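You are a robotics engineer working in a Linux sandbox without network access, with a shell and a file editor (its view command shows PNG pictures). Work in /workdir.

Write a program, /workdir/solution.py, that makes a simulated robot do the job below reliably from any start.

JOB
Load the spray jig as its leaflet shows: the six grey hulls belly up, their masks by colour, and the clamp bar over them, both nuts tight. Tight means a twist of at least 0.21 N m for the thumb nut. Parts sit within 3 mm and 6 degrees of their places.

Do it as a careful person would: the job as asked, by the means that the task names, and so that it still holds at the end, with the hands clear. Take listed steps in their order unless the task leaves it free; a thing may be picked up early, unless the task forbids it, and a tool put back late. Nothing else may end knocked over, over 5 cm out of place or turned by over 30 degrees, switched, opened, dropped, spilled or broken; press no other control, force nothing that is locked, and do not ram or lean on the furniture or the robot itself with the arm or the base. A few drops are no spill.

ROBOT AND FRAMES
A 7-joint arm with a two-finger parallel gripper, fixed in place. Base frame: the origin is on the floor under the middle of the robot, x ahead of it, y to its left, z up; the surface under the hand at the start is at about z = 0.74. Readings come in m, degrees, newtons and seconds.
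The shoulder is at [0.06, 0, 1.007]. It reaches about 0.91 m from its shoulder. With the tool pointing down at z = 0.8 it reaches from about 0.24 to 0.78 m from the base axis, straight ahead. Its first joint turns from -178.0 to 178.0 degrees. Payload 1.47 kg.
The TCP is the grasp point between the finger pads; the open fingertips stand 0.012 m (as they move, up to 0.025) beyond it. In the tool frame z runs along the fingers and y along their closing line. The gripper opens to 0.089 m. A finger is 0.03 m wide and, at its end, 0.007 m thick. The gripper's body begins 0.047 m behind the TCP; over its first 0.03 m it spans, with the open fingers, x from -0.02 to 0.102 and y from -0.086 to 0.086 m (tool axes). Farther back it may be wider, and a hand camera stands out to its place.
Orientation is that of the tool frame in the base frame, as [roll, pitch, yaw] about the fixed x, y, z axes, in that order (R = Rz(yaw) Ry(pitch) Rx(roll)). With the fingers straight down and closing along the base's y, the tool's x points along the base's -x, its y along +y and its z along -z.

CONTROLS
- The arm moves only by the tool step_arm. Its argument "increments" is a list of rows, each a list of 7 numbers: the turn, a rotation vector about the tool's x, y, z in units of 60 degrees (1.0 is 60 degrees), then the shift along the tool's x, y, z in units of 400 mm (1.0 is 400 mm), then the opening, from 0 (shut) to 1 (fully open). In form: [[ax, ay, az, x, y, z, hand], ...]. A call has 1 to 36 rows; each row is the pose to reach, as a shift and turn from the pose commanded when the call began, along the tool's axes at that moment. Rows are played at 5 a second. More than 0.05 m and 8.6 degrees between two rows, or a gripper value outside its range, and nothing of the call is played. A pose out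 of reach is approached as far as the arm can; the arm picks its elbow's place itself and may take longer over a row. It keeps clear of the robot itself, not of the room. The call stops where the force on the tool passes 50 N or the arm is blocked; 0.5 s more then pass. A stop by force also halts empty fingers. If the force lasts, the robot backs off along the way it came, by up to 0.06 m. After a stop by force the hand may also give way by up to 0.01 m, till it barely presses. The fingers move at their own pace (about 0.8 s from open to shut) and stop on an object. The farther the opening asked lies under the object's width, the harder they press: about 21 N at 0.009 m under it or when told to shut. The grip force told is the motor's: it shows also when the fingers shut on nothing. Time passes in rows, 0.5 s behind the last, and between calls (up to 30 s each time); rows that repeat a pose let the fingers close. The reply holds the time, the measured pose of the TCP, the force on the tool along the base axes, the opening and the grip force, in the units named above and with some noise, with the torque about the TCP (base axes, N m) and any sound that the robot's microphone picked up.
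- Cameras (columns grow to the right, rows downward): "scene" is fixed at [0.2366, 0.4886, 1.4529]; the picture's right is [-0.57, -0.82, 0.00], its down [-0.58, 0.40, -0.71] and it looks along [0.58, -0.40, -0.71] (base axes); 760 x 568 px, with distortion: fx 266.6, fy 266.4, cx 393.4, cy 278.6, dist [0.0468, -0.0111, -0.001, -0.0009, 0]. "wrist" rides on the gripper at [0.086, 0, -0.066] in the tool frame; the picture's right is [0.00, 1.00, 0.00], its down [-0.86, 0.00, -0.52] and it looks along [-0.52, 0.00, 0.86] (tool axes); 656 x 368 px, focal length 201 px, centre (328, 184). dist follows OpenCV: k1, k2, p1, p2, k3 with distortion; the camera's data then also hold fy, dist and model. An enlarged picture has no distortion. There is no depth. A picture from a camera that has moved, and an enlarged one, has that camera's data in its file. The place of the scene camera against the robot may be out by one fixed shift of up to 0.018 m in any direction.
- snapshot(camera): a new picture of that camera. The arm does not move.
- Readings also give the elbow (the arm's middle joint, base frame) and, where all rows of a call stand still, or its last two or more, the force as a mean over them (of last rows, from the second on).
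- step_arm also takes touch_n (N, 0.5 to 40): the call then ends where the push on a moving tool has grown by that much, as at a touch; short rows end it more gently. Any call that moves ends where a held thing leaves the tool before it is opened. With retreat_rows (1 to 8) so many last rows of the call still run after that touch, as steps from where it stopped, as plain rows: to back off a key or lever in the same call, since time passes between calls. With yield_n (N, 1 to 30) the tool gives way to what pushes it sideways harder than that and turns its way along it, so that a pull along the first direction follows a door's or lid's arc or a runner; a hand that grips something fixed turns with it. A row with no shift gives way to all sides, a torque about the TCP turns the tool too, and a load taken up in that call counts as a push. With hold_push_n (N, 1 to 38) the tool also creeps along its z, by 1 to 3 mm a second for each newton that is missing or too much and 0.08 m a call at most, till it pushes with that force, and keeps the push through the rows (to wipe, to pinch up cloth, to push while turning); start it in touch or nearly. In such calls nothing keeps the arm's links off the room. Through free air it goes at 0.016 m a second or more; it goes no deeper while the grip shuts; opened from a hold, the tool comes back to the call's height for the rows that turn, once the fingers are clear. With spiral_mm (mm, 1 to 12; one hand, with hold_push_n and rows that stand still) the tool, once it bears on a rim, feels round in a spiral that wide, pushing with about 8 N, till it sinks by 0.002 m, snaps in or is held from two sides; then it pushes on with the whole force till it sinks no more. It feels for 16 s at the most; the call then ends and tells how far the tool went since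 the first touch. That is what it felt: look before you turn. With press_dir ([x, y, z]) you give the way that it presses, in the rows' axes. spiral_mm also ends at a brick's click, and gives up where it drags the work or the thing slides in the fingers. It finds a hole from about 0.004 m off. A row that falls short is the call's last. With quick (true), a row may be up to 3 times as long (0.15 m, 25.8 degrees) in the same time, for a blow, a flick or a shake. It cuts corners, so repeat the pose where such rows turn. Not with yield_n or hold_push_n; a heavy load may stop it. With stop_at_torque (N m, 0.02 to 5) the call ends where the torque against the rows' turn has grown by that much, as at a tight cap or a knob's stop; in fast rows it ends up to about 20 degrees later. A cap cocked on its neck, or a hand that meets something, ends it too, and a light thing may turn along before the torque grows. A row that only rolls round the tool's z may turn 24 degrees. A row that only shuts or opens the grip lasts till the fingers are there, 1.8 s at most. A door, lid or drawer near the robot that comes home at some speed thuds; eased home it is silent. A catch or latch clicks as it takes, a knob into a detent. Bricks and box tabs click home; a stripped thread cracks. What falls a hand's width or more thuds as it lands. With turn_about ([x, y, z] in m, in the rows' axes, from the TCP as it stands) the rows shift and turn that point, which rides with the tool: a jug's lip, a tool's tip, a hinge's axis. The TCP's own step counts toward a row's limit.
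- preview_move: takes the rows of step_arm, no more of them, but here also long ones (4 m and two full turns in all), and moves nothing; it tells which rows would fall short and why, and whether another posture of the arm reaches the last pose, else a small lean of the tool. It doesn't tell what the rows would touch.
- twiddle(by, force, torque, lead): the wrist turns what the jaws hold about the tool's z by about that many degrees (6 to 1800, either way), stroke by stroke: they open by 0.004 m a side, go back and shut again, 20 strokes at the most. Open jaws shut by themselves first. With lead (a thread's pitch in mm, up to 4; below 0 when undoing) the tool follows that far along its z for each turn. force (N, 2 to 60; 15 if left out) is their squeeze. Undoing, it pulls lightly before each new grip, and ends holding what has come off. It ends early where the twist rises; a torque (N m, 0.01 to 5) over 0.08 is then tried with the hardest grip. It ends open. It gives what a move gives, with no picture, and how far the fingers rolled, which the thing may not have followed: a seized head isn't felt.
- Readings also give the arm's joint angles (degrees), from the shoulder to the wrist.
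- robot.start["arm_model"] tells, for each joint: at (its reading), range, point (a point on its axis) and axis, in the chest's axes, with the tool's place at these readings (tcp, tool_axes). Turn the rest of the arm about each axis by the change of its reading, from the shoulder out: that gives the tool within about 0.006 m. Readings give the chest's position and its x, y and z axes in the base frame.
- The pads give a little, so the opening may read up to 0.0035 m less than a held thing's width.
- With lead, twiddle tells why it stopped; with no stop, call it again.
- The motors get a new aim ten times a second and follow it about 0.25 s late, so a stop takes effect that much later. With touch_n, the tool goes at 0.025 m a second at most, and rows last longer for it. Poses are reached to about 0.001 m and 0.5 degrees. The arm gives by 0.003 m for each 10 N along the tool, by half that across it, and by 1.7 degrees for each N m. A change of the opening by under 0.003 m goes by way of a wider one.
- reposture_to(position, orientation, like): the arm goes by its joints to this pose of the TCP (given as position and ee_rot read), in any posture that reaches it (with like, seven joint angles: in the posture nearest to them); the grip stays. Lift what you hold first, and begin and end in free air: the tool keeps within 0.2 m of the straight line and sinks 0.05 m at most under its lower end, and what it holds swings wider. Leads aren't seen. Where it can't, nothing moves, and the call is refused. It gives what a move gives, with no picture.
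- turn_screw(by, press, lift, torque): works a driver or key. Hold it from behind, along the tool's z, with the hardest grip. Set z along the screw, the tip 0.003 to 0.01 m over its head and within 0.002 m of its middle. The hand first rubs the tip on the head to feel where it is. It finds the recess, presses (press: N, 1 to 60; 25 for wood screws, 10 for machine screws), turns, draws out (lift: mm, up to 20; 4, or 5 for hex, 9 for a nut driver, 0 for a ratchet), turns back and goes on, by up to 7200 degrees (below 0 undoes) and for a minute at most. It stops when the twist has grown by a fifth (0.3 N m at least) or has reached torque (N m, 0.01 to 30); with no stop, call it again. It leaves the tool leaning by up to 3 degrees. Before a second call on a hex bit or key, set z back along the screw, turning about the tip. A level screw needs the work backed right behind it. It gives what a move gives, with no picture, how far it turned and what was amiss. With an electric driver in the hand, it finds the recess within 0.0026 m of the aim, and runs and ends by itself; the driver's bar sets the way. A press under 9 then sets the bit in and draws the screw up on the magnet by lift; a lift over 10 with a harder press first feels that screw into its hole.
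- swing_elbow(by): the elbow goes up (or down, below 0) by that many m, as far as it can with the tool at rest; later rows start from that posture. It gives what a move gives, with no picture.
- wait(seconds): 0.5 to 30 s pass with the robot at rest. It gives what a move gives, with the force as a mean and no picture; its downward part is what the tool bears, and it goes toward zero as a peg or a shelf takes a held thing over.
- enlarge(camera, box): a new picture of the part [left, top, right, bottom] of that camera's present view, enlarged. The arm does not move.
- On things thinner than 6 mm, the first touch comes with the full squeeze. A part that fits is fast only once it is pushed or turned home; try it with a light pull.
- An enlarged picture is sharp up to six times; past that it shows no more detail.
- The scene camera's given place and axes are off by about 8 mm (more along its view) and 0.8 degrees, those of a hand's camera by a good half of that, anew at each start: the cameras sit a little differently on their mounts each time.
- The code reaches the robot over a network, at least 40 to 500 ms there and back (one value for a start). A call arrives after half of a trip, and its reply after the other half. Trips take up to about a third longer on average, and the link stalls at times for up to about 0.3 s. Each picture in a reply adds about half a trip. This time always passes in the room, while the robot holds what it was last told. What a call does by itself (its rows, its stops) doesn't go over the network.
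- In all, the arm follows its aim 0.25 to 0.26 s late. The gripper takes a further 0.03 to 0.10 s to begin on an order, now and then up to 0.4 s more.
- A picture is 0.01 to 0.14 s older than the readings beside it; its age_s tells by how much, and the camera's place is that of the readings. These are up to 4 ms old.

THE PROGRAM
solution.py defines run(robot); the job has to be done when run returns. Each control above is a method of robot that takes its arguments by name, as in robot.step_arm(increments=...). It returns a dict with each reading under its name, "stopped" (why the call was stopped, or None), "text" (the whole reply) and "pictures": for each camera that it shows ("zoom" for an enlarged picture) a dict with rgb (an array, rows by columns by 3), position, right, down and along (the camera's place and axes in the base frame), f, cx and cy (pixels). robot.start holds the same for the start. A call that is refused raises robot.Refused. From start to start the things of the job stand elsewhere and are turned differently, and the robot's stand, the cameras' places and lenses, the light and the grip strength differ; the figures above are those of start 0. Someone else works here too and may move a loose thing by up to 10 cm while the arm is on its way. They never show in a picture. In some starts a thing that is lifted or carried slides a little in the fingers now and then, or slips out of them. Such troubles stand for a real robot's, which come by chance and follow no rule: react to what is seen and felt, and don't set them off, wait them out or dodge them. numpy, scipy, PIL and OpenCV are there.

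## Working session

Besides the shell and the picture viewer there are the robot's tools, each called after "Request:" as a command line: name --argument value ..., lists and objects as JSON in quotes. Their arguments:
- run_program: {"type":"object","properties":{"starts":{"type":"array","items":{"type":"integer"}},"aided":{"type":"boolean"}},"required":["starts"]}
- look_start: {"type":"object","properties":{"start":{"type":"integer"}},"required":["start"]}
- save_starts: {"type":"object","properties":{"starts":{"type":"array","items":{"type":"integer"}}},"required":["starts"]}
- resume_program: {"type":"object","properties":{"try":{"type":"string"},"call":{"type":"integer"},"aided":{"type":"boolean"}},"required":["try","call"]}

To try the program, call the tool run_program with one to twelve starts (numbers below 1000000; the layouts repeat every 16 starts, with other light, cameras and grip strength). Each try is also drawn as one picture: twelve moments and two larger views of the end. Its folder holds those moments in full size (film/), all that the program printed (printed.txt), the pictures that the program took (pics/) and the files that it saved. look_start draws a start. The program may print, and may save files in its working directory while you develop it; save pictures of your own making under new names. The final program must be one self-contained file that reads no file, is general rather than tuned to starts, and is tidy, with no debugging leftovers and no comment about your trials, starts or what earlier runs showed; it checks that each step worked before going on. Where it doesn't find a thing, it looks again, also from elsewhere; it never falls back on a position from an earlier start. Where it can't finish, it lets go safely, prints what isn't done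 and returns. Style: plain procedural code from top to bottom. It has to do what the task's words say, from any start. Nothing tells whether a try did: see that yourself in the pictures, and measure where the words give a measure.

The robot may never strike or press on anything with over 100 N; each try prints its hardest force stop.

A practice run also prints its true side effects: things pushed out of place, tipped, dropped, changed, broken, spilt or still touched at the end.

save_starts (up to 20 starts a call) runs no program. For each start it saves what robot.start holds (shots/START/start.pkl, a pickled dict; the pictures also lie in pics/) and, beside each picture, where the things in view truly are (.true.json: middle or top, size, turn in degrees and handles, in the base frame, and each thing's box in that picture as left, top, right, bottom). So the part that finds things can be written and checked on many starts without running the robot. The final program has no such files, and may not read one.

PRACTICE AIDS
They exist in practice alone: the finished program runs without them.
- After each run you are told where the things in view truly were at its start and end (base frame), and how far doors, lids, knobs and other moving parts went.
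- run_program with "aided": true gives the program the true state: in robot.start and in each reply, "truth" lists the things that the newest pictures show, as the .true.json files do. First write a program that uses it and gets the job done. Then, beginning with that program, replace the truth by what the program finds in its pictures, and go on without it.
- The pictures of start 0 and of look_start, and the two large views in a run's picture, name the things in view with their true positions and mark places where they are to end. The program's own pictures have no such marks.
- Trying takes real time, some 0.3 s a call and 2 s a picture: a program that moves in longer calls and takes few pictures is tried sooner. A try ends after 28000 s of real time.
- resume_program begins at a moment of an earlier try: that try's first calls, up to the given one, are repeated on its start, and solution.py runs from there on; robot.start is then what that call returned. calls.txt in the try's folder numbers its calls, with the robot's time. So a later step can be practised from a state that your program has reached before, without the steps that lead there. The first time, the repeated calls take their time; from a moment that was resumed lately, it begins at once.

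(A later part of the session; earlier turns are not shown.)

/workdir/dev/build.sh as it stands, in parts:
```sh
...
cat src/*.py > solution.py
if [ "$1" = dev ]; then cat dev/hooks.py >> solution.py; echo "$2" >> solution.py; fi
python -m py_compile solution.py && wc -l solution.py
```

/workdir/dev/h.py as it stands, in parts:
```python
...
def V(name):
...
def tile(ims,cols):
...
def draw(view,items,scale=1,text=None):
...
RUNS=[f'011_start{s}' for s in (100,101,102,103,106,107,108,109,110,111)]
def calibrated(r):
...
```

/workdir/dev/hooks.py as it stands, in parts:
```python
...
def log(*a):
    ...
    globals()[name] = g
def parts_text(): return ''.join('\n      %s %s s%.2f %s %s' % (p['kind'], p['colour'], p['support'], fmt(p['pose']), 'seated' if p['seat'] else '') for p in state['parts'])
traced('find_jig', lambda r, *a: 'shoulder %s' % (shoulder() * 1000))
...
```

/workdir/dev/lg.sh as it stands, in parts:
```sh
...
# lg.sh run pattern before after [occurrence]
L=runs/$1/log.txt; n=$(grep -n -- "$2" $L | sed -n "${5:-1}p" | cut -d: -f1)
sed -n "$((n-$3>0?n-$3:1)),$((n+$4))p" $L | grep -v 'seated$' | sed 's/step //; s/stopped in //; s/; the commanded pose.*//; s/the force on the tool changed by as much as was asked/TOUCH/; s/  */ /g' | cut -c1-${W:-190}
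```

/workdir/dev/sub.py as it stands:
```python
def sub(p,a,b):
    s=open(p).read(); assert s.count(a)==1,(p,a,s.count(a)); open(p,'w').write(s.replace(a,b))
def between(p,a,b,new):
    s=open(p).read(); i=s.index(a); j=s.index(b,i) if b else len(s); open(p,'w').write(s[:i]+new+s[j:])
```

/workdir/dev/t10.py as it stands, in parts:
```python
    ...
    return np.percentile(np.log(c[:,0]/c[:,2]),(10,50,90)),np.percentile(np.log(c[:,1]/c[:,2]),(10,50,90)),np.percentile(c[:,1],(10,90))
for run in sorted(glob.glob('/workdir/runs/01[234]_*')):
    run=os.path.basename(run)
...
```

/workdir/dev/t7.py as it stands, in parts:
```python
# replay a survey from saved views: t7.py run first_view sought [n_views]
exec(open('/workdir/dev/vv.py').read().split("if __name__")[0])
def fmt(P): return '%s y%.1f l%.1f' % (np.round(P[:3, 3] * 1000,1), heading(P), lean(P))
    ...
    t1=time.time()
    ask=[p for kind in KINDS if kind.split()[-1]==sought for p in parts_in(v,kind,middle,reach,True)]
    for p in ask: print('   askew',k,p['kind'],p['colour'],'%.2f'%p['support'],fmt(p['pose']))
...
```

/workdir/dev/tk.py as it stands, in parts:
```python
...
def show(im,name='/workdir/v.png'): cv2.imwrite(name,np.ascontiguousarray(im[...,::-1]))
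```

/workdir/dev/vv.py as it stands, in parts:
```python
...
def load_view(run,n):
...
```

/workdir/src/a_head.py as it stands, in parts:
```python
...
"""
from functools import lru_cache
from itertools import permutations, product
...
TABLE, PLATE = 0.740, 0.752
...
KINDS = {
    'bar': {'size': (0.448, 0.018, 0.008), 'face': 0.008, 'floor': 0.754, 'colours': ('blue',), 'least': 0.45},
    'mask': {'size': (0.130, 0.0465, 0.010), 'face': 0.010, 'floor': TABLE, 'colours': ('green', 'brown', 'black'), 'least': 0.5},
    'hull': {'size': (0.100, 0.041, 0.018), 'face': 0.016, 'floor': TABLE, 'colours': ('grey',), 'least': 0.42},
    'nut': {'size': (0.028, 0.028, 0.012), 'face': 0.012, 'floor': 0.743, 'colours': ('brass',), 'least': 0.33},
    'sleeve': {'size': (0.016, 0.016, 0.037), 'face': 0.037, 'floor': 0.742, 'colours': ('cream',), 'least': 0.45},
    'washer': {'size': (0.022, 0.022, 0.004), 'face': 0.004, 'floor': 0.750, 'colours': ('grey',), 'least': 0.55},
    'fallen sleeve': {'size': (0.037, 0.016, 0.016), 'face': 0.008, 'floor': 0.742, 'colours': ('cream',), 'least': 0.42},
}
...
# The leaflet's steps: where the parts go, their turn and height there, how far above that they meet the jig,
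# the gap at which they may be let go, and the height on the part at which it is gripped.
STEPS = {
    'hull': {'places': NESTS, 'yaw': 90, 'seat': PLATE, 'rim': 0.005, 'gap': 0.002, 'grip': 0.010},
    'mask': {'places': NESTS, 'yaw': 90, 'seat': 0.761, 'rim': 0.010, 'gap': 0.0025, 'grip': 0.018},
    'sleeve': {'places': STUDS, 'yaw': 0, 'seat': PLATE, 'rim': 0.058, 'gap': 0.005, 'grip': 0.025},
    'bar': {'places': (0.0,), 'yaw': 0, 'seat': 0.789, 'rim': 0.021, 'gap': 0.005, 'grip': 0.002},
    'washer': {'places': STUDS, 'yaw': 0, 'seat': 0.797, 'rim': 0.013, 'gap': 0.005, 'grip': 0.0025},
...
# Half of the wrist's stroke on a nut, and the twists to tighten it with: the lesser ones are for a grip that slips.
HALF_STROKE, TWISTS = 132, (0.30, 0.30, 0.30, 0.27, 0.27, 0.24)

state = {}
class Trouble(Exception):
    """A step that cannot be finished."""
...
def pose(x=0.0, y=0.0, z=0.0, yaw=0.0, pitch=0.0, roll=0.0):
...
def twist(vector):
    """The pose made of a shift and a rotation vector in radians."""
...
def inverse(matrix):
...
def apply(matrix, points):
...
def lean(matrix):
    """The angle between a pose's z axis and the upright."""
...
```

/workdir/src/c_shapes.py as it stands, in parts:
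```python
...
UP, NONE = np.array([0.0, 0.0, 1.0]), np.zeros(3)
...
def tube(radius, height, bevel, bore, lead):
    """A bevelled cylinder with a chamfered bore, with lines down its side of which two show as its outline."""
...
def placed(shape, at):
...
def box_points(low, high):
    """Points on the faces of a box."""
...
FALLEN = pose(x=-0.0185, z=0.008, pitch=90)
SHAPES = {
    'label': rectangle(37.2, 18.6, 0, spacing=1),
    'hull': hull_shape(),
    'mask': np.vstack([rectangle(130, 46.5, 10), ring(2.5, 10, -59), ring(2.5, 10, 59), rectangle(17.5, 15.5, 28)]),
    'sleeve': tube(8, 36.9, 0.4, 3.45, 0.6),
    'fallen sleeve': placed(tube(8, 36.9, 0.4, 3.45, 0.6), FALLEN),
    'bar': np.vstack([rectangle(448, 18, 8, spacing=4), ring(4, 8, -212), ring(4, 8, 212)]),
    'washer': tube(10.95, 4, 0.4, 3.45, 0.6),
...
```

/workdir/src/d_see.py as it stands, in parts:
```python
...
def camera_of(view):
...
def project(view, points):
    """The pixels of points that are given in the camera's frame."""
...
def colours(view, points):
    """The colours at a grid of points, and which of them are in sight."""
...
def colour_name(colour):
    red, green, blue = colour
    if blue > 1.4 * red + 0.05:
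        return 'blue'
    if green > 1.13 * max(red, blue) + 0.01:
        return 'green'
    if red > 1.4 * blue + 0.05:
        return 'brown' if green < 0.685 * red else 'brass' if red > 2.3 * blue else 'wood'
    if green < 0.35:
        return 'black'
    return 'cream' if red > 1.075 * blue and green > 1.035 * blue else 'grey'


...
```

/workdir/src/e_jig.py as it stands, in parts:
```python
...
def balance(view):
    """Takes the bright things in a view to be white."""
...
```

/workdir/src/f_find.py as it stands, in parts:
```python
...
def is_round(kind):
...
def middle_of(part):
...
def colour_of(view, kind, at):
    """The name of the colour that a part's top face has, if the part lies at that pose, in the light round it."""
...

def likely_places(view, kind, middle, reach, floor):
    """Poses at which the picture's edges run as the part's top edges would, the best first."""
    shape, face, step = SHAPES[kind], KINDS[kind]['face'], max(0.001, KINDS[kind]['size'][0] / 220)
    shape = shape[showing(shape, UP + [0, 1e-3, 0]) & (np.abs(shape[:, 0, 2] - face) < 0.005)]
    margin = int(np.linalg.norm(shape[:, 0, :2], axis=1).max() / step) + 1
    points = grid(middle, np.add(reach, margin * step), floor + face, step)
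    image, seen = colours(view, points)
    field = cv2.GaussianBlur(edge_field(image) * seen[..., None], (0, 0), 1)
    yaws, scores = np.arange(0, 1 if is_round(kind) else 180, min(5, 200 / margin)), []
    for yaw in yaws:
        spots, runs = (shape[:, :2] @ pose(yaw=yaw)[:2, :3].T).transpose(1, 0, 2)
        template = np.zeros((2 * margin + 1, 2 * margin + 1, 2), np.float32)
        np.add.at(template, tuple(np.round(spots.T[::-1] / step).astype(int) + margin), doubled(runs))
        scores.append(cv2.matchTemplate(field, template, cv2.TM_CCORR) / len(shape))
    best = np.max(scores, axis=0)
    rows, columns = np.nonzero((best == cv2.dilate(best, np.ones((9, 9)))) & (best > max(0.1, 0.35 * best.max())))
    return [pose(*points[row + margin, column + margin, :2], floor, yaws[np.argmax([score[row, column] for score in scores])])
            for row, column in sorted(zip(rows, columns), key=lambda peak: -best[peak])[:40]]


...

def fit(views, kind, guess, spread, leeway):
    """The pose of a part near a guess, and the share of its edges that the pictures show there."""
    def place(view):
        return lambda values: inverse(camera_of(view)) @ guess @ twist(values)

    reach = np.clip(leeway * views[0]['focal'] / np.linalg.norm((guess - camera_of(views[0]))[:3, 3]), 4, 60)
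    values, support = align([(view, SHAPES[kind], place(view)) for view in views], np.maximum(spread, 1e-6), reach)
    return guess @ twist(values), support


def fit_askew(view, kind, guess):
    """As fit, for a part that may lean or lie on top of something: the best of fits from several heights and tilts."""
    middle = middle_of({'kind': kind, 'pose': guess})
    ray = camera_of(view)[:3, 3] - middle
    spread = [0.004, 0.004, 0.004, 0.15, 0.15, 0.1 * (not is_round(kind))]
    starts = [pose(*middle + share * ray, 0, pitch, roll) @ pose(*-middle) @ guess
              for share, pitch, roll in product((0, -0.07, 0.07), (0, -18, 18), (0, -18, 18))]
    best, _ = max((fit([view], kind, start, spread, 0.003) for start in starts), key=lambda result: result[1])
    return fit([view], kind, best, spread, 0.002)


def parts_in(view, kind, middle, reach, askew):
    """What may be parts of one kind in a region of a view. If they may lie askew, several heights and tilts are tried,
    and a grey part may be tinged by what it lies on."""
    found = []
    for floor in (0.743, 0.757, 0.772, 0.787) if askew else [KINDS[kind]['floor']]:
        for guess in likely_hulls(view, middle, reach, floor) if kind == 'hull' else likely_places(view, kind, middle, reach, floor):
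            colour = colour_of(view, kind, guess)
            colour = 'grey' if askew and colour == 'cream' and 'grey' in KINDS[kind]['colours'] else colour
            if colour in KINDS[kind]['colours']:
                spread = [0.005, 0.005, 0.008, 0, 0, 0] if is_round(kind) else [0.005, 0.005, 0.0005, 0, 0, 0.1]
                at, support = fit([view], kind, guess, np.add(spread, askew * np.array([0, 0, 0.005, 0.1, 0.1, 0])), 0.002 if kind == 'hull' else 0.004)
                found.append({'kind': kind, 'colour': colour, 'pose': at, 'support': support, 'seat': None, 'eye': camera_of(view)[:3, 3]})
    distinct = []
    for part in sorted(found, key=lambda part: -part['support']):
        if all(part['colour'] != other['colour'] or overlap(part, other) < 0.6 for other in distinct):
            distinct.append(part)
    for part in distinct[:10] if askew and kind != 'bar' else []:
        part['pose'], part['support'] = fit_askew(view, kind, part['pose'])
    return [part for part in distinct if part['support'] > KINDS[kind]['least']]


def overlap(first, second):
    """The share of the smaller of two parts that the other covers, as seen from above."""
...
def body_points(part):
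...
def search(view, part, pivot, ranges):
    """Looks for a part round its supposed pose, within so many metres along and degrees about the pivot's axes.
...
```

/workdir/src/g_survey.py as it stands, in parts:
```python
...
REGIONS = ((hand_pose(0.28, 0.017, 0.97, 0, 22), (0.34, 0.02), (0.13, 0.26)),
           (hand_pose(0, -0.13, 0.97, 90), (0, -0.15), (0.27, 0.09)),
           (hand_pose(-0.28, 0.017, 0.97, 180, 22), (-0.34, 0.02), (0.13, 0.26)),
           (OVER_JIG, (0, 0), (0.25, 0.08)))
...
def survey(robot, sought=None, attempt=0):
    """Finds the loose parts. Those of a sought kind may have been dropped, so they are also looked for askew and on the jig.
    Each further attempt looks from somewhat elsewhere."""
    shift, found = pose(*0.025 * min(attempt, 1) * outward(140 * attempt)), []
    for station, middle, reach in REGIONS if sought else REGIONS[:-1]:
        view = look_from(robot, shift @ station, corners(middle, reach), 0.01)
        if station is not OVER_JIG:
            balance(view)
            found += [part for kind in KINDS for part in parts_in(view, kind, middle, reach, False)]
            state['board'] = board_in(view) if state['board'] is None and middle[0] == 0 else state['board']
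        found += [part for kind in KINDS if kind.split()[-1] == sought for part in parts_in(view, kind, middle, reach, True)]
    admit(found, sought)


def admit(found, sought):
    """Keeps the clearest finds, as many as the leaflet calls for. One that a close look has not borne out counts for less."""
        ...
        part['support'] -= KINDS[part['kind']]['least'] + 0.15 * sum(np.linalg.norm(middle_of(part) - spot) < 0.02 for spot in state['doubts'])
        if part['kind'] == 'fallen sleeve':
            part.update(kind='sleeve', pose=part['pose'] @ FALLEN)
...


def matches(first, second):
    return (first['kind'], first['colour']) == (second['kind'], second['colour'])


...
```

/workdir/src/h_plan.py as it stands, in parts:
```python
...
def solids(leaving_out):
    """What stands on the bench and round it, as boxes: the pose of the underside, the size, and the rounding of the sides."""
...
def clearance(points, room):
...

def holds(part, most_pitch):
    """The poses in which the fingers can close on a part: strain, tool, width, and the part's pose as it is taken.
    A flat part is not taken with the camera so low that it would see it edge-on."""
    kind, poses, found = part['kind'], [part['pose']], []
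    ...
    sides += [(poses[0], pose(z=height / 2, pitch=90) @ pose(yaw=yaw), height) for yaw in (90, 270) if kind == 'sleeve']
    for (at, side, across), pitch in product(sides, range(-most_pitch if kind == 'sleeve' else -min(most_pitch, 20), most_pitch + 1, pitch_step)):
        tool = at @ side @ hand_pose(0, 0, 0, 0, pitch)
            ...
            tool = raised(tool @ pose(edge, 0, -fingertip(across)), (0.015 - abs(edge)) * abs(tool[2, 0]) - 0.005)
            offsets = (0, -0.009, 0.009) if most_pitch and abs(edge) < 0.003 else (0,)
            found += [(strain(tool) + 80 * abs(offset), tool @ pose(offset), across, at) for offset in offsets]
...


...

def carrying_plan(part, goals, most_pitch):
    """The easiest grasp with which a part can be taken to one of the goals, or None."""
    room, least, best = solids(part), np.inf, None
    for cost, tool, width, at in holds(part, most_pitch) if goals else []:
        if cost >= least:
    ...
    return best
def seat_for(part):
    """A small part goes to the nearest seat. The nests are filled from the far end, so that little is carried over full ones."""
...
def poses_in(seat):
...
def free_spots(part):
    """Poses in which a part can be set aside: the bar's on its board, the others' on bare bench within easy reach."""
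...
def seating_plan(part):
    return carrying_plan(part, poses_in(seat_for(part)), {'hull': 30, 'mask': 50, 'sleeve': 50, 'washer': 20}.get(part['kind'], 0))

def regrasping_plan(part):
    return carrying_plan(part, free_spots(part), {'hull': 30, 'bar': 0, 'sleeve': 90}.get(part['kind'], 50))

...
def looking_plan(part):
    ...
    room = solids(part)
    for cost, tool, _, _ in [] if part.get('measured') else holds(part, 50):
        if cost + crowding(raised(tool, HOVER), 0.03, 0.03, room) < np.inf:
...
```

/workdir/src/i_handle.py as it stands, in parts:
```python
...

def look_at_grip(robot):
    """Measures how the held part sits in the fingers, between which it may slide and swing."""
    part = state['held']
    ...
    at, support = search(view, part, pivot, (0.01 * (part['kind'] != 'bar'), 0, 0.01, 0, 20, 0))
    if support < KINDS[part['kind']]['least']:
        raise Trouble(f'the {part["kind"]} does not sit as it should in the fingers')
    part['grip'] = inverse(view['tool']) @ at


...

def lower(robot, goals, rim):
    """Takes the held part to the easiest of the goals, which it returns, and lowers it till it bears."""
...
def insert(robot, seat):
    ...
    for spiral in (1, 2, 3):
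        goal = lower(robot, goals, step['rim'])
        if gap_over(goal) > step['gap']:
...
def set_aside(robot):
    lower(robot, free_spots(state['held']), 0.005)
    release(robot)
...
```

```bash
cd /workdir; cat > /tmp/e.py <<'EOF'
exec(open('/workdir/dev/sub.py').read())
sub('src/a_head.py',"""'colours': ('cream',), 'least': 0.45},""","""'colours': ('cream',), 'least': 0.33},""")
between('src/a_head.py',"    'fallen sleeve'","}\nKNOB","")
sub('src/a_head.py',"(0.30, 0.30, 0.30, 0.27, 0.27, 0.24)","(0.30, 0.29, 0.28, 0.27, 0.26, 0.25, 0.24, 0.24)")
sub('src/c_shapes.py',"""    'fallen sleeve': placed(tube(8, 36.9, 0.4, 3.45, 0.6), FALLEN),\n""","")
sub('src/d_see.py',"""    if green < 0.35:
        return 'black'
    return 'cream' if red > 1.075 * blue and green > 1.035 * blue else 'grey'
""","""    return 'black' if green < 0.35 else 'grey'


def is_cream(colour):
    \"\"\"Whether a colour, or each of an array of them, has the faint yellow of the sleeves, in light or in shadow.\"\"\"
    red, green, blue = np.moveaxis(colour, -1, 0)
    return (1.06 * blue < red) & (red < 1.4 * blue) & (1.035 * blue < green) & (green < 1.02 * red)
""")
sub('src/f_find.py',"""def fit(views, kind, guess, spread, leeway):
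    \"\"\"The pose of a part near a guess, and the share of its edges that the pictures show there.\"\"\"
""","""def likely_sleeves(view, middle, reach, floor):
    \"\"\"Poses, standing or lying, in which a sleeve has the outline of a cream patch.\"\"\"
    camera, places = camera_of(view), []
    cream = cv2.morphologyEx(np.uint8(is_cream(cv2.GaussianBlur(view['image'], (0, 0), 1))), cv2.MORPH_OPEN, np.ones((5, 5)))
    for contour in cv2.findContours(cream, cv2.RETR_EXTERNAL, cv2.CHAIN_APPROX_SIMPLE)[0]:
        patch, guesses = np.float32(cv2.convexHull(contour)), []
        ray = camera[:3, :3] @ [*(cv2.minAreaRect(patch)[0] - view['centre']) / view['focal'], 1]
        for at in [pose(z=floor)] + [pose(z=floor, yaw=yaw) @ FALLEN for yaw in range(0, 180, 10)]:
            height = middle_of({'kind': 'sleeve', 'pose': at})[2]
            at = pose(*(camera[:3, 3] + ray * (height - camera[2, 3]) / ray[2])[:2]) @ at
            outline = cv2.convexHull(np.float32(project(view, apply(inverse(camera) @ at, SHAPES['sleeve'][:, 0]))))
            shared = cv2.intersectConvexConvex(outline, patch)[0]
            guesses.append((shared / (cv2.contourArea(outline) + cv2.contourArea(patch) - shared + 1), at))
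        likeness, at = max(guesses, key=lambda guess: guess[0])
        if likeness > 0.5 and np.all(np.abs(at[:2, 3] - middle) < np.add(reach, 0.02)):
            places.append(at)
    return places


def fit(views, kind, guess, spread, leeway):
    \"\"\"The pose of a part near a guess, and the share of its edges that the pictures show there.
    A sleeve has few edges, so it must show its colour as well.\"\"\"
""")
sub('src/f_find.py',"""    return guess @ twist(values), support
""","""    at = guess @ twist(values)
    if kind == 'sleeve':
        image, seen = colours(views[0], apply(at, [box_points((-0.0045, -0.0045, 0.003), (0.0045, 0.0045, 0.034))]))
        support *= min(1, 1.5 * is_cream(image[seen]).sum() / max(seen.sum(), 1))
    return at, support
""")
between('src/f_find.py',"def parts_in(","    distinct = []","""def parts_in(view, kind, middle, reach, askew):
    \"\"\"What may be parts of one kind in a region of a view. If they may lie askew, several heights and tilts are tried.\"\"\"
    found, likely = [], {'hull': likely_hulls, 'sleeve': likely_sleeves}.get(kind, partial(likely_places, kind))
    for floor in (0.743, 0.757, 0.772, 0.787) if askew else [KINDS[kind]['floor']]:
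        for guess in likely(view, middle, reach, floor):
            colour = 'cream' if kind == 'sleeve' else colour_of(view, kind, guess)
            if colour in KINDS[kind]['colours']:
                spread = [0.005, 0.005, 0.008, 0, 0, 0] if is_round(kind) else [0.005, 0.005, 0.0005, 0, 0, 0.1]
                spread[3:5] = [0.1 * (askew or lean(guess) > 45)] * 2
                spread[2] += 0.005 * askew
                at, support = fit([view], kind, guess, spread, 0.002 if kind == 'hull' else 0.004)
                found.append({'kind': kind, 'colour': colour, 'pose': at, 'support': support, 'seat': None, 'eye': camera_of(view)[:3, 3]})
""")
sub('src/f_find.py',"def likely_places(view, kind, middle, reach, floor):","def likely_places(kind, view, middle, reach, floor):")
sub('src/a_head.py',"from functools import lru_cache","from functools import lru_cache, partial")
sub('src/g_survey.py',"""        found += [part for kind in KINDS if kind.split()[-1] == sought for part in parts_in(view, kind, middle, reach, True)]
""","""        found += parts_in(view, sought, middle, reach, True) if sought else []
""")
between('src/g_survey.py',"        if part['kind'] == 'fallen sleeve':","    for part in sorted(found","")
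EOF
python /tmp/e.py; sed -i "s/ask=\[p for kind in KINDS if kind.split()\[-1\]==sought for p in parts_in(v,kind,middle,reach,True)\]/ask=parts_in(v,sought,middle,reach,True) if sought else []/" dev/t7.py
cat > dev/t11.py <<'EOF'
# sleeves in all first surveys
exec(open('/workdir/dev/vv.py').read().split("if __name__")[0])
import re
def fmt(P): return '%s l%.0f' % (np.round(P[:3, 3] * 1000).astype(int), lean(P))
def report(name,views):
    out=[]
    for v,(st,m,r) in zip(views,REGIONS):
        balance(v)
        out+=['%.2f %s'%(p['support'],fmt(p['pose'])) for p in parts_in(v,'sleeve',m,r,False)]
    print(name,' | '.join(out))
for r in RUNS:
    calibrated(r); report(r,[V('right'),V('mid'),V('left')])
for run in sorted(glob.glob('/workdir/runs/01[234]_*')):
    n=int(re.search(r'> survey.*?photo v(\d+)',open(run+'/log.txt').read(),re.S).group(1)); run=os.path.basename(run)
    report(run,[load_view(run,n+k)[0] for k in range(3)])
EOF
python dev/t11.py; python dev/t7.py 014_start121 63 sleeve 4 | grep -v "^view"; python dev/t7.py 012_start107 79 sleeve | grep sleeve
```

```text
011_start100 0.68 [ -79 -170  741] l0 | 0.78 [-257   47  740] l0
011_start101 0.74 [-139 -153  743] l0 | 0.68 [-419  -11  737] l0
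011_start102 0.79 [  31 -207  739] l0 | 0.41 [-283 -163  750] l88 | 0.65 [-255 -152  738] l0
011_start103 0.70 [ 240 -147  738] l0 | 0.49 [ 267 -157  749] l88 | 0.79 [-253 -110  738] l0
011_start106 0.61 [ 235 -173  738] l0 | 0.51 [ 262 -184  750] l87 | 0.77 [-284 -134  739] l0
011_start107 0.56 [ 141 -218  748] l87 | 0.68 [-267    4  738] l0
011_start108 0.88 [ 323 -202  740] l0 | 0.85 [-112 -203  739] l0
011_start109 0.60 [ 174 -158  739] l0 | 0.58 [-197 -161  740] l0
011_start110 0.37 [ 116 -230  752] l88 | 0.35 [194 -49 750] l87 | 0.85 [-304 -207  739] l0
011_start111 0.81 [ 338 -204  740] l0 | 0.67 [-270 -165  739] l0
012_start100 0.64 [ -84 -178  740] l0 | 0.77 [-263   39  738] l0
012_start104 0.76 [ 190 -204  739] l0 | 0.43 [-279 -167  751] l87 | 0.67 [-253 -157  738] l0
012_start107 0.56 [ 148 -220  748] l88 | 0.72 [-262    2  739] l0
012_start110 0.85 [  91 -199  738] l0 | 0.85 [-314 -204  739] l0
013_start100 0.69 [ -84 -177  740] l0 | 0.78 [-263   39  738] l0
013_start101 0.71 [-147 -152  742] l0 | 0.66 [-425   -8  738] l0
013_start103 0.69 [ 240 -144  737] l0 | 0.71 [-254 -105  739] l0 | 0.52 [ 267 -154  749] l89 | 0.79 [-253 -105  739] l0
013_start106 0.64 [ 241 -172  738] l0 | 0.52 [ 268 -183  750] l87 | 0.75 [-279 -133  739] l0
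014_start107 0.55 [ 147 -219  749] l88 | 0.72 [-262    1  737] l0
014_start110 0.87 [  92 -199  738] l0 | 0.85 [-315 -204  739] l0
014_start112 0.75 [432 -71 738] l0 | 0.74 [-262  -67  739] l0 | 0.76 [-261  -67  738] l0
014_start121 0.56 [ 203 -161  737] l0 | 0.39 [-274 -183  747] l89 | 0.55 [-248 -171  738] l0
   askew 0 sleeve cream 0.56 [ 217.6 -149.   800.2] y-84.2 l62.9
   askew 0 sleeve cream 0.46 [ 205.9 -154.9  786.9] y-45.7 l67.1
   askew 1 sleeve cream 0.61 [ 216.9 -170.7  714.9] y-0.1 l4.0
   askew 1 sleeve cream 0.48 [ 215.8 -169.9  767.3] y-41.8 l52.3
   askew 2 sleeve cream 0.63 [-217.5   -1.6  754.8] y-0.0 l0.5
   askew 2 sleeve cream 0.63 [-216.6   -1.7  752.7] y0.0 l0.4
   askew 3 sleeve cream 0.58 [-216.5   -1.3  753.9] y-0.0 l1.0
   askew 3 sleeve cream 0.58 [-221.6   -1.7  746.5] y-0.0 l0.1
   askew 3 sleeve cream 0.58 [-221.6   -1.7  746.6] y0.0 l0.1
   askew 3 sleeve cream 0.57 [-212.7   -1.1  759.5] y-0.0 l1.8
bar blue 0.24 [  -7.6 -117.   753.9] y1.1 l0.0
nut brass 0.27 [ -86.6 -171.2  745.4] y-0.0 l0.0
nut brass 0.27 [ 141.4 -165.5  745.9] y0.0 l0.0
sleeve cream 0.28 [ 195.5 -157.7  745.9] y-0.1 l4.0
sleeve cream 0.23 [ 217.6 -149.   800.2] y-84.2 l62.9
washer grey 0.17 [  19.5 -171.3  752.6] y0.0 l0.0
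washer grey 0.14 [ -31.  -173.4  749.9] y-0.0 l0.0
time 11.934014797210693
   askew 0 sleeve cream 0.69 [216.9  -2.6 755.2] y-0.0 l3.5
   askew 0 sleeve cream 0.69 [215.7  -2.9 751.6] y-0.0 l3.2
   askew 2 sleeve cream 0.53 [-265.8    3.9  749. ] y15.4 l89.5
   askew 2 sleeve cream 0.50 [-272.4    3.4  767.7] y-76.2 l84.4
sleeve cream 0.36 [225.5  -1.1 778.2] y-0.0 l3.5
```

```bash
cd /workdir; cat > /tmp/e.py <<'EOF'
exec(open('/workdir/dev/sub.py').read())
sub('src/f_find.py',"""        likeness, at = max(guesses, key=lambda guess: guess[0])
        if likeness > 0.5 and np.all(np.abs(at[:2, 3] - middle) < np.add(reach, 0.02)):
            places.append(at)
    return places
""","""        places += [at for likeness, at in (guesses[0], max(guesses[1:], key=lambda guess: guess[0])) if likeness > 0.4]
    return [at for at in places if np.all(np.abs(at[:2, 3] - middle) < np.add(reach, 0.02))]
""")
sub('src/f_find.py',"def fit_askew(view, kind, guess):","def fit_askew(view, kind, guess, shares):")
sub('src/f_find.py',"""the best of fits from several heights and tilts.\"\"\"""","""the best of fits from several tilts,
    and from these shares of the way to the camera.\"\"\"""")
sub('src/f_find.py',"product((0, -0.07, 0.07), (0, -18, 18), (0, -18, 18))","product(shares, (0, -18, 18), (0, -18, 18))")
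sub('src/f_find.py',"fit_askew(view, kind, part['pose'])","fit_askew(view, kind, part['pose'], [0])")
sub('src/i_handle.py',"fit_askew(view, kind, guess)","fit_askew(view, kind, guess, (0, -0.07, 0.07))")
sub('src/f_find.py',"""    return [part for part in distinct if part['support'] > KINDS[kind]['least']]
""","""    # A fit that is free to lean finds more edges by chance, so it is worth less.
    return [{**part, 'worth': part['support'] - KINDS[kind]['least'] - 0.1 * askew} for part in distinct if part['support'] > KINDS[kind]['least']]
""")
between('src/g_survey.py',"def admit(","def matches(","""def lift_out(part, room):
    \"\"\"A picture tells distances poorly, so a small part that seems sunk into something is moved up along the line of sight.\"\"\"
    width, _, height = KINDS[part['kind']]['size']
    slant = np.radians(lean(part['pose']))
    depth = (height * np.cos(slant) + width * np.sin(slant)) / 2 - 0.0015
    ray = part['eye'] - middle_of(part)
    while middle_of(part)[2] - depth < TABLE or clearance([middle_of(part) - depth * UP], room) <= 0:
        part['pose'] = pose(*0.001 * ray / ray[2]) @ part['pose']


def in_line(part, other):
    \"\"\"Whether the line of sight to a part passes through the middle of another.\"\"\"
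    ray = middle_of(part) - part['eye']
    return np.linalg.norm(np.cross(ray, middle_of(other) - part['eye'])) < 0.014 * np.linalg.norm(ray)


def clash(part, other, sought):
    \"\"\"Whether a find is a known part seen again, or a piece of one. Only what may have been dropped can lie on top of other parts.\"\"\"
    if matches(part, other):
        return overlap(part, other) > (0.6 if part['kind'] == sought else 0.25) or in_line(part, other) or (not other['seat'] and in_line(other, part))
    return sought not in (part['kind'], other['kind']) and overlap(part, other) > 0.25


def admit(found, sought):
    \"\"\"Keeps the clearest finds, as many as the leaflet calls for. One that a close look has not borne out counts for less.\"\"\"
    state['parts'] = [part for part in state['parts'] if part['seat']]
    room = [(into, half, rounding) for into, half, rounding in solids(None) if not rounding]
    for part in found:
        if is_round(part['kind']):
            lift_out(part, room)
        part['worth'] -= 0.15 * sum(np.linalg.norm(middle_of(part) - spot) < 0.02 for spot in state['doubts'])
    for part in sorted(found, key=lambda part: (list(KINDS).index(part['kind']), -part['worth'])):
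        wanted = sum(matches(seat, part) for seat in state['seats']) - sum(matches(other, part) for other in state['parts'])
        if wanted and not any(clash(part, other, sought) for other in state['parts']):
            state['parts'].append(part)


""")
# regrasping may take any pitch
sub('src/h_plan.py','''def holds(part, most_pitch):
    """The poses in which the fingers can close on a part: strain, tool, width, and the part's pose as it is taken.
    A flat part is not taken with the camera so low that it would see it edge-on."""''','''def holds(part, pitches):
    """The poses in which the fingers can close on a part: strain, tool, width, and the part's pose as it is taken."""''')
sub('src/h_plan.py',"range(-most_pitch if kind == 'sleeve' else -min(most_pitch, 20), most_pitch + 1, pitch_step)","range(pitches[0], pitches[1] + 1, pitch_step)")
sub('src/h_plan.py',"if most_pitch and abs(edge) < 0.003","if any(pitches) and abs(edge) < 0.003")
sub('src/h_plan.py',"def carrying_plan(part, goals, most_pitch):","def carrying_plan(part, goals, pitches):")
sub('src/h_plan.py',"holds(part, most_pitch) if goals","holds(part, pitches) if goals")
sub('src/h_plan.py',"""    return carrying_plan(part, poses_in(seat_for(part)), {'hull': 30, 'mask': 50, 'sleeve': 50, 'washer': 20}.get(part['kind'], 0))""","""    return carrying_plan(part, poses_in(seat_for(part)), STEPS[part['kind']]['pitches'])""")
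sub('src/h_plan.py',"{'hull': 30, 'bar': 0, 'sleeve': 90}.get(part['kind'], 50))","{'hull': (-30, 30), 'bar': (0, 0), 'sleeve': (-90, 90)}.get(part['kind'], (-50, 50)))")
sub('src/h_plan.py',"holds(part, 50):","holds(part, (-20, 50)):")
for k,g,p in (('hull','0.010','(-20, 30)'),('mask','0.018','(-20, 50)'),('sleeve','0.025','(-50, 50)'),('bar','0.002','(0, 0)'),('washer','0.0025','(-20, 20)'),('nut','0.008','(0, 0)')):
    sub('src/a_head.py',"'grip': %s}"%g,"'grip': %s, 'pitches': %s}"%(g,p))
sub('src/a_head.py',"""# the gap at which they may be let go, and the height on the part at which it is gripped.""","""# the gap at which they may be let go, the height on the part at which it is gripped, and how the hand may be pitched to it.""")
sub('src/i_handle.py','''    """Measures how the held part sits in the fingers, between which it may slide and swing."""''','''    """Measures how the held part sits in the fingers, between which it may slide and swing. Returns whether it could."""''')
sub('src/i_handle.py',"""    if support < KINDS[part['kind']]['least']:
        raise Trouble(f'the {part["kind"]} does not sit as it should in the fingers')
    part['grip'] = inverse(view['tool']) @ at
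""","""    if support > KINDS[part['kind']]['least']:
        part['grip'] = inverse(view['tool']) @ at
    return support > KINDS[part['kind']]['least']
""")
sub('src/i_handle.py',"def lower(robot, goals, rim):","def lower(robot, goals, rim, exactly):")
sub('src/i_handle.py',"""        look_at_grip(robot)
    if goal""","""        if not look_at_grip(robot) and exactly:
            raise Trouble(f'the {part["kind"]} does not sit as it should in the fingers')
    if goal""")
sub('src/i_handle.py',"lower(robot, goals, step['rim'])","lower(robot, goals, step['rim'], True)")
sub('src/i_handle.py',"free_spots(state['held']), 0.005)","free_spots(state['held']), 0.005, False)")
sub('dev/hooks.py',"p['support'], fmt","p['worth'], fmt") if "p['support'], fmt" in open('dev/hooks.py').read() else None
EOF
python /tmp/e.py; python dev/t11.py | cut -c1-150; python dev/t7.py 014_start121 63 sleeve 4 | grep "^sleeve"; python dev/t7.py 012_start107 79 sleeve | grep ^sleeve; python dev/t7.py 012_start110 84 washer | grep ^wash; cat dev/t4.py | head -50
```

```text
011_start100 0.68 [ -79 -170  741] l0 | 0.78 [-257   47  740] l0
011_start101 0.74 [-139 -153  743] l0 | 0.68 [-419  -11  737] l0
011_start102 0.79 [  31 -207  739] l0 | 0.68 [-257 -152  739] l0 | 0.65 [-255 -152  738] l0
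011_start103 0.70 [ 240 -147  738] l0 | 0.74 [ 242 -146  738] l0 | 0.47 [-245 -106  744] l0 | 0.79 [-253 -110  738] l0
011_start106 0.61 [ 235 -173  738] l0 | 0.72 [ 238 -171  739] l0 | 0.77 [-284 -134  739] l0
011_start107 0.56 [ 141 -218  748] l87 | 0.68 [-267    4  738] l0
011_start108 0.88 [ 323 -202  740] l0 | 0.85 [-112 -203  739] l0 | 0.54 [-202 -134  740] l0
011_start109 0.60 [ 174 -158  739] l0 | 0.58 [-197 -161  740] l0
011_start110 0.47 [ 103 -208  742] l0 | 0.35 [194 -49 750] l87 | 0.85 [-304 -207  739] l0
011_start111 0.81 [ 338 -204  740] l0 | 0.67 [-270 -165  739] l0
012_start100 0.64 [ -84 -178  740] l0 | 0.77 [-263   39  738] l0
012_start104 0.87 [ 191 -200  745] l0 | 0.76 [ 190 -204  739] l0 | 0.67 [-254 -157  739] l0 | 0.67 [-253 -157  738] l0
012_start107 0.56 [ 148 -220  748] l88 | 0.72 [-262    2  739] l0
012_start110 0.67 [ 201 -135  742] l0 | 0.85 [  91 -199  738] l0 | 0.85 [-314 -204  739] l0
013_start100 0.69 [ -84 -177  740] l0 | 0.78 [-263   39  738] l0
013_start101 0.71 [-147 -152  742] l0 | 0.66 [-425   -8  738] l0
013_start103 0.69 [ 240 -144  737] l0 | 0.76 [ 243 -144  738] l0 | 0.71 [-254 -105  739] l0 | 0.79 [-253 -105  739] l0
013_start106 0.64 [ 241 -172  738] l0 | 0.71 [ 244 -171  738] l0 | 0.69 [-279 -134  739] l0 | 0.75 [-279 -133  739] l0
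014_start107 0.55 [ 147 -219  749] l88 | 0.72 [-262    1  737] l0
014_start110 0.87 [  92 -199  738] l0 | 0.85 [-315 -204  739] l0
014_start112 0.75 [432 -71 738] l0 | 0.74 [-262  -67  739] l0 | 0.76 [-261  -67  738] l0
014_start121 0.38 [ 192 -173  750] l89 | 0.56 [ 203 -161  737] l0 | 0.56 [-251 -171  738] l0 | 0.55 [-248 -171  738] l0
sleeve cream 0.83 [ 199.  -136.8  774. ] y2.8 l19.3
sleeve cream 0.56 [ 196.7 -157.6  745.4] y0.0 l0.0
sleeve cream 0.52 [-266.8    3.7  750.8] y101.1 l90.0
washer grey 0.90 [  16.1 -159.1  752.3] y-0.0 l0.0
washer grey 0.81 [ -18.6 -158.6  746.5] y0.0 l0.0
exec(open('/workdir/dev/h.py').read())
out=pickle.load(open('/workdir/dev/surveys.pkl','rb'))
masks=['green','brown','black','brown','green','black']
for r,(kept,b,fb) in out.items():
    if len(sys.argv)>1 and r[-3:] not in sys.argv[1:]: continue
    state.update(from_base=fb,jig=np.eye(4),board=b,parts=[],held=None)
    state['seats']=[{'kind': kind, 'colour': masks[number] if kind == 'mask' else KINDS[kind]['colours'][0],'pose': pose(place, 0, step['seat'], step['yaw'])} for kind, step in STEPS.items() for number, place in enumerate(step['places'])]
    for p in kept:
        if p['kind']=='fallen sleeve':
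            if p['pose'][1,3]>-.1: continue
            p.update(kind='sleeve',pose=p['pose']@FALLEN)
        elif is_round(p['kind']) and p['kind']!='washer': p['pose'][2,3]=.746 if abs(p['pose'][0,3])<.21 and p['pose'][1,3]>b[1,3]-.05 else .74
        elif p['kind']=='washer': p['pose'][2,3]=.753
        state['parts'].append(p)
    row=[]; t0=time.time(); worst=0
    try:
      for kind in STEPS:
        for _ in range(14):
            if not free_seats(kind): break
            t1=time.time(); part,way,plan=choose(kind); worst=max(worst,time.time()-t1); T=plan['tool']; tag=part['kind'][0]
            if way is dragging_plan: part['pose']=pose(*plan['pull'])@part['pose']; row.append('%sDRAG%d(%d)'%(tag,lean(T),np.linalg.norm(plan['pull'])*1000)); continue
            if way is looking_plan: part['measured']=True; row.append(tag+'LOOK'); continue
            grip=inverse(T)@plan['pose']
            seat=seat_for(part); c,g=best_goal(poses_in(seat) if way is seating_plan else free_spots(part),grip,plan['width'],solids(part))
            part['pose']=g; U=g@inverse(grip)
            if way is seating_plan: part['seat']=seat
            row.append('%s%s%s%s:%d>%d'%(tag,'' if way is seating_plan else 'ASIDE','~%d'%lean(T) if lean(T)>2 else '','!' if plan['opening']-plan['width']<.01 else '',posture(T)[2],posture(U)[2]))
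    except Trouble as e: row.append(str(e))
    print(r[-3:],'%.0fs/%.1f'%(time.time()-t0,worst),*row,flush=True)
```

```bash
cd /workdir; cat > dev/t12.py <<'EOF'
exec(open('/workdir/dev/vv.py').read().split("if __name__")[0])
def fmt(P): return '%s l%.0f' % (np.round(P[:3, 3] * 1000).astype(int), lean(P))
ims=[]
for run,n,k,ask in [('012_start110',9,0,False),('012_start110',10,1,False),('014_start121',63,0,True),('014_start121',64,1,True),('014_start121',66,3,True),('012_start104',9,0,False)]:
    v,_=load_view(run,n)
    if k<3: balance(v)
    for p in parts_in(v,'sleeve',*REGIONS[k][1:],ask)[:3]:
        print(run,n,'%.2f'%p['support'],fmt(p['pose']))
        c=project(v,apply(inverse(camera_of(v)),middle_of(p))).astype(int)
        cream=is_cream(cv2.GaussianBlur(v['image'],(0,0),1))
        a=draw(v,[(SHAPES['sleeve'][::3],p['pose'])],3); b=cv2.resize(np.uint8(np.dstack([cream]*3)*255),None,fx=3,fy=3)
        for im in (a,b):
            im=cv2.copyMakeBorder(im,110,110,110,110,0); ims.append(im[c[1]*3:c[1]*3+220,c[0]*3:c[0]*3+220])
show(tile(ims,6))
EOF
python dev/t12.py
```

```text
012_start110 9 0.67 [ 201 -135  742] l0
012_start110 10 0.85 [  91 -199  738] l0
014_start121 63 0.81 [ 206 -128  789] l20
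014_start121 63 0.83 [ 199 -137  774] l19
014_start121 63 0.46 [ 206 -155  787] l67
014_start121 64 0.60 [ 205 -163  734] l8
014_start121 64 0.56 [ 199 -159  744] l9
014_start121 64 0.36 [ 187 -152  784] l52
014_start121 66 0.58 [-216   -1  754] l1
014_start121 66 0.58 [-222   -2  747] l0
014_start121 66 0.55 [-211   -1  762] l2
012_start104 9 0.87 [ 191 -200  745] l0
```

View /workdir/v.png

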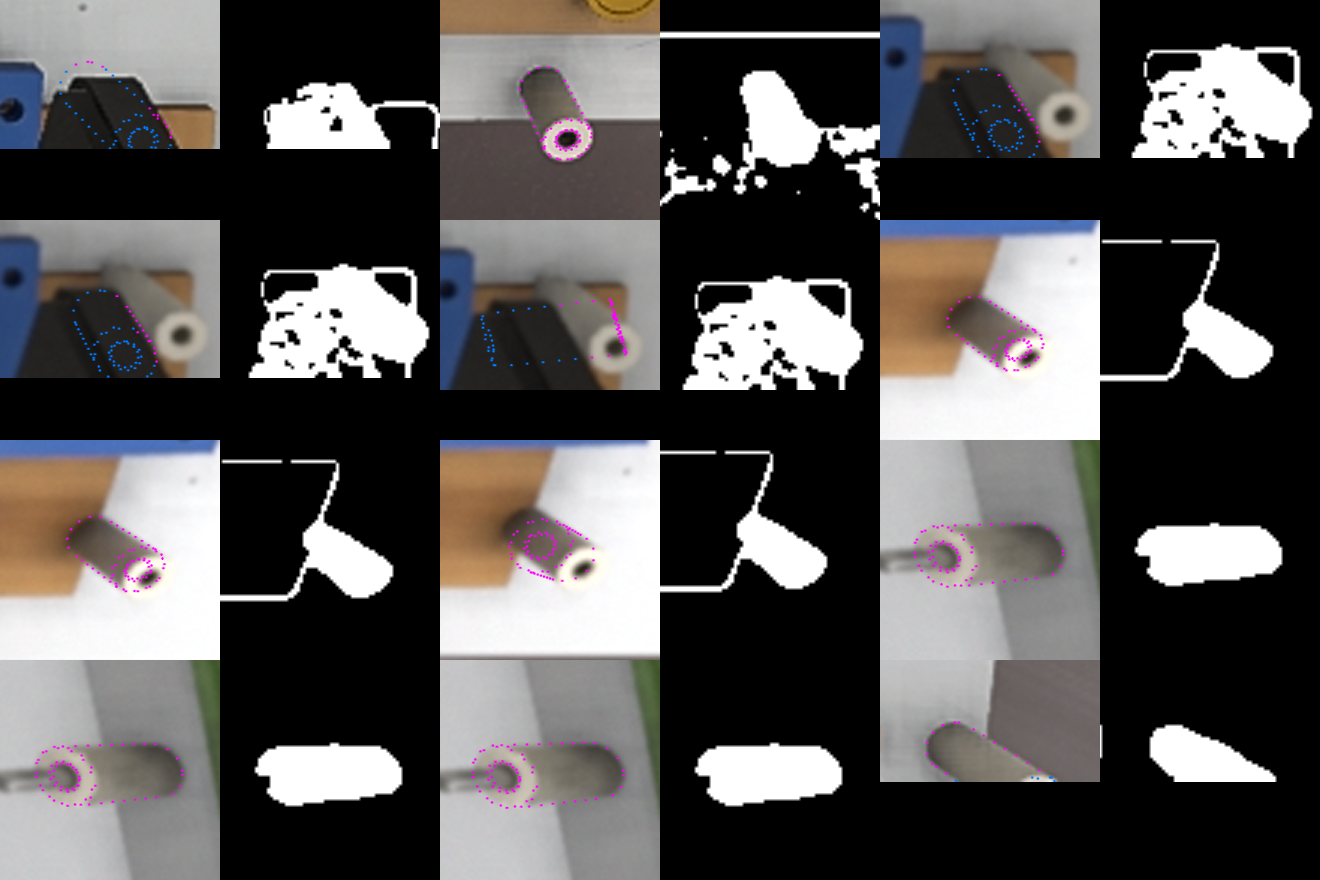

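```bash
cd /workdir; cat > /tmp/e.py <<'EOF'
exec(open('/workdir/dev/sub.py').read())
sub('src/d_see.py',"(1.06 * blue < red) & (red < 1.4 * blue) & (1.035 * blue < green) & (green < 1.02 * red)","(green > 0.27) & (1.06 * blue < red) & (red < 1.4 * blue) & (green - blue > 0.45 * (red - blue)) & (green < 1.02 * red)")
sub('src/f_find.py',"""    # A fit that is free to lean finds more edges by chance, so it is worth less.
    return [{**part, 'worth': part['support'] - KINDS[kind]['least'] - 0.1 * askew} for part in distinct if part['support'] > KINDS[kind]['least']]
""","""    # A fit that is partly hidden, or free to lean, finds more of its edges by chance, so it is worth less.
    for part in distinct:
        part['worth'] = part['support'] * colours(view, [body_points(part)])[1].mean() - KINDS[kind]['least'] - 0.1 * askew
    return [part for part in distinct if part['support'] > KINDS[kind]['least'] and part['worth'] > -0.1]
""")
sub('dev/hooks.py',"p['support'], fmt","p['worth'], fmt") if "p['support'], fmt" in open('dev/hooks.py').read() else None
EOF
python /tmp/e.py; sed -i "s/p\['support'\]/p['worth']/g" dev/t7.py dev/t11.py; python dev/t11.py | cut -c1-150; python dev/t7.py 014_start121 63 sleeve 4 | grep "^sleeve"; python dev/t7.py 012_start107 79 sleeve | grep ^sleeve; python dev/t7.py 014_start121 9 - | grep -v "^view"
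```

```text
011_start100 0.35 [ -79 -170  741] l0 | 0.45 [-257   47  740] l0
011_start101 0.41 [-139 -153  743] l0 | 0.35 [-419  -11  737] l0
011_start102 0.46 [  31 -206  740] l0 | 0.30 [-257 -152  739] l0 | 0.32 [-255 -152  738] l0
011_start103 0.37 [ 240 -147  738] l0 | 0.41 [ 242 -146  738] l0 | -0.03 [-245 -106  744] l0 | 0.46 [-253 -110  738] l0
011_start106 0.28 [ 235 -173  738] l0 | 0.39 [ 238 -171  739] l0 | 0.44 [-284 -134  739] l0
011_start107 0.23 [ 141 -218  748] l87 | 0.35 [-267    4  738] l0
011_start108 0.55 [ 323 -202  740] l0 | 0.52 [-112 -203  740] l0
011_start109 0.25 [-197 -161  740] l0
011_start110 0.53 [ 101 -204  740] l0 | 0.52 [-304 -207  739] l0
011_start111 0.48 [ 338 -204  740] l0 | 0.34 [-270 -165  739] l0
012_start100 0.31 [ -84 -178  740] l0 | 0.44 [-263   39  738] l0
012_start104 0.10 [ 191 -200  745] l0 | 0.43 [ 190 -204  739] l0 | 0.34 [-254 -157  739] l0 | 0.34 [-253 -157  738] l0
012_start107 0.22 [ 147 -219  749] l88 | 0.39 [-262    2  739] l0
012_start110 0.52 [  91 -199  739] l0 | 0.52 [-314 -204  740] l0
013_start100 0.36 [ -84 -177  740] l0 | 0.45 [-263   39  738] l0
013_start101 0.38 [-147 -152  742] l0 | 0.33 [-425   -8  738] l0
013_start103 0.36 [ 240 -144  737] l0 | 0.43 [ 243 -144  738] l0 | 0.38 [-254 -105  739] l0 | 0.46 [-253 -105  739] l0
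013_start106 0.31 [ 241 -172  738] l0 | 0.38 [ 243 -171  738] l0 | 0.35 [-279 -134  739] l0 | 0.42 [-279 -133  739] l0
014_start107 0.21 [ 147 -219  749] l88 | 0.39 [-262    1  737] l0
014_start110 0.53 [  91 -199  739] l0 | 0.52 [-315 -204  740] l0
014_start112 0.42 [432 -71 738] l0 | 0.41 [-262  -67  739] l0 | 0.43 [-261  -67  738] l0
014_start121 0.09 [ 194 -160  741] l0 | 0.23 [-251 -171  738] l0 | 0.11 [ 225 -174  748] l87 | 0.22 [-248 -171  738] l0
sleeve cream 0.15 [-215.7   -2.   750.7] y0.0 l0.0
sleeve cream 0.12 [ 195.9 -158.   745. ] y0.0 l0.0
sleeve cream 0.19 [-266.8    3.7  750.9] y101.1 l90.0
sleeve cream 0.23 [-249.8 -170.   739.3] y0.0 l0.0
sleeve cream 0.09 [ 194.1 -159.8  741.2] y0.0 l0.0
time 7.235716104507446
```

```bash
cd /workdir; grep -A4 "> survey" runs/014_start121/log.txt | grep photo | head -1; cat > dev/t13.py <<'EOF'
exec(open('/workdir/dev/vv.py').read().split("if __name__")[0])
ims=[]
def one(v,at):
    balance(v)
    at,s=fit([v],'sleeve',at,[.005,.005,.003,0,0,0],.006)
    image, seen = colours(v, apply(at, [box_points((-0.0045, -0.0045, 0.003), (0.0045, 0.0045, 0.034))])); c=image[seen]
    print(at[:3,3]*1000,s,is_cream(c).mean(),*[np.percentile(x,(10,30,50,70,90)) for x in (c[:,1],c[:,0]/c[:,2],(c[:,1]-c[:,2])/(c[:,0]-c[:,2]))])
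calibrated('011_start109'); one(V('mid'),pose(.174,-.158,.742))
one(load_view('014_start121',64)[0],pose(.196,-.158,.746))
one(load_view('014_start121',11)[0],pose(.196,-.158,.746))
one(load_view('012_start100',11)[0],pose(-.084,-.178,.742))
EOF
python dev/t13.py
```

```text
  photo v010 c27 zoom 1.6
[ 172.54 -157.2   740.89] 0.5943379225113617 0.9047619047619048 [0.33 0.4  0.46 0.53 1.11] [1.11 1.21 1.24 1.26 1.34] [0.46 0.51 0.53 0.61 0.74]
[ 197.12 -157.92  744.67] 0.5121692991350638 0.8571428571428571 [0.4  0.48 0.54 0.69 1.2 ] [1.12 1.16 1.22 1.27 1.38] [0.45 0.47 0.5  0.56 0.66]
[ 197.29 -157.55  744.64] 0.5220989537203788 0.8333333333333334 [0.31 0.41 0.44 0.56 0.99] [1.11 1.16 1.22 1.29 1.4 ] [0.46 0.49 0.53 0.59 0.7 ]
[ -83.47 -176.74  741.38] 0.6402597730116727 0.9523809523809523 [0.34 0.45 0.49 0.55 0.78] [1.14 1.19 1.21 1.24 1.29] [0.56 0.59 0.63 0.69 0.72]
```

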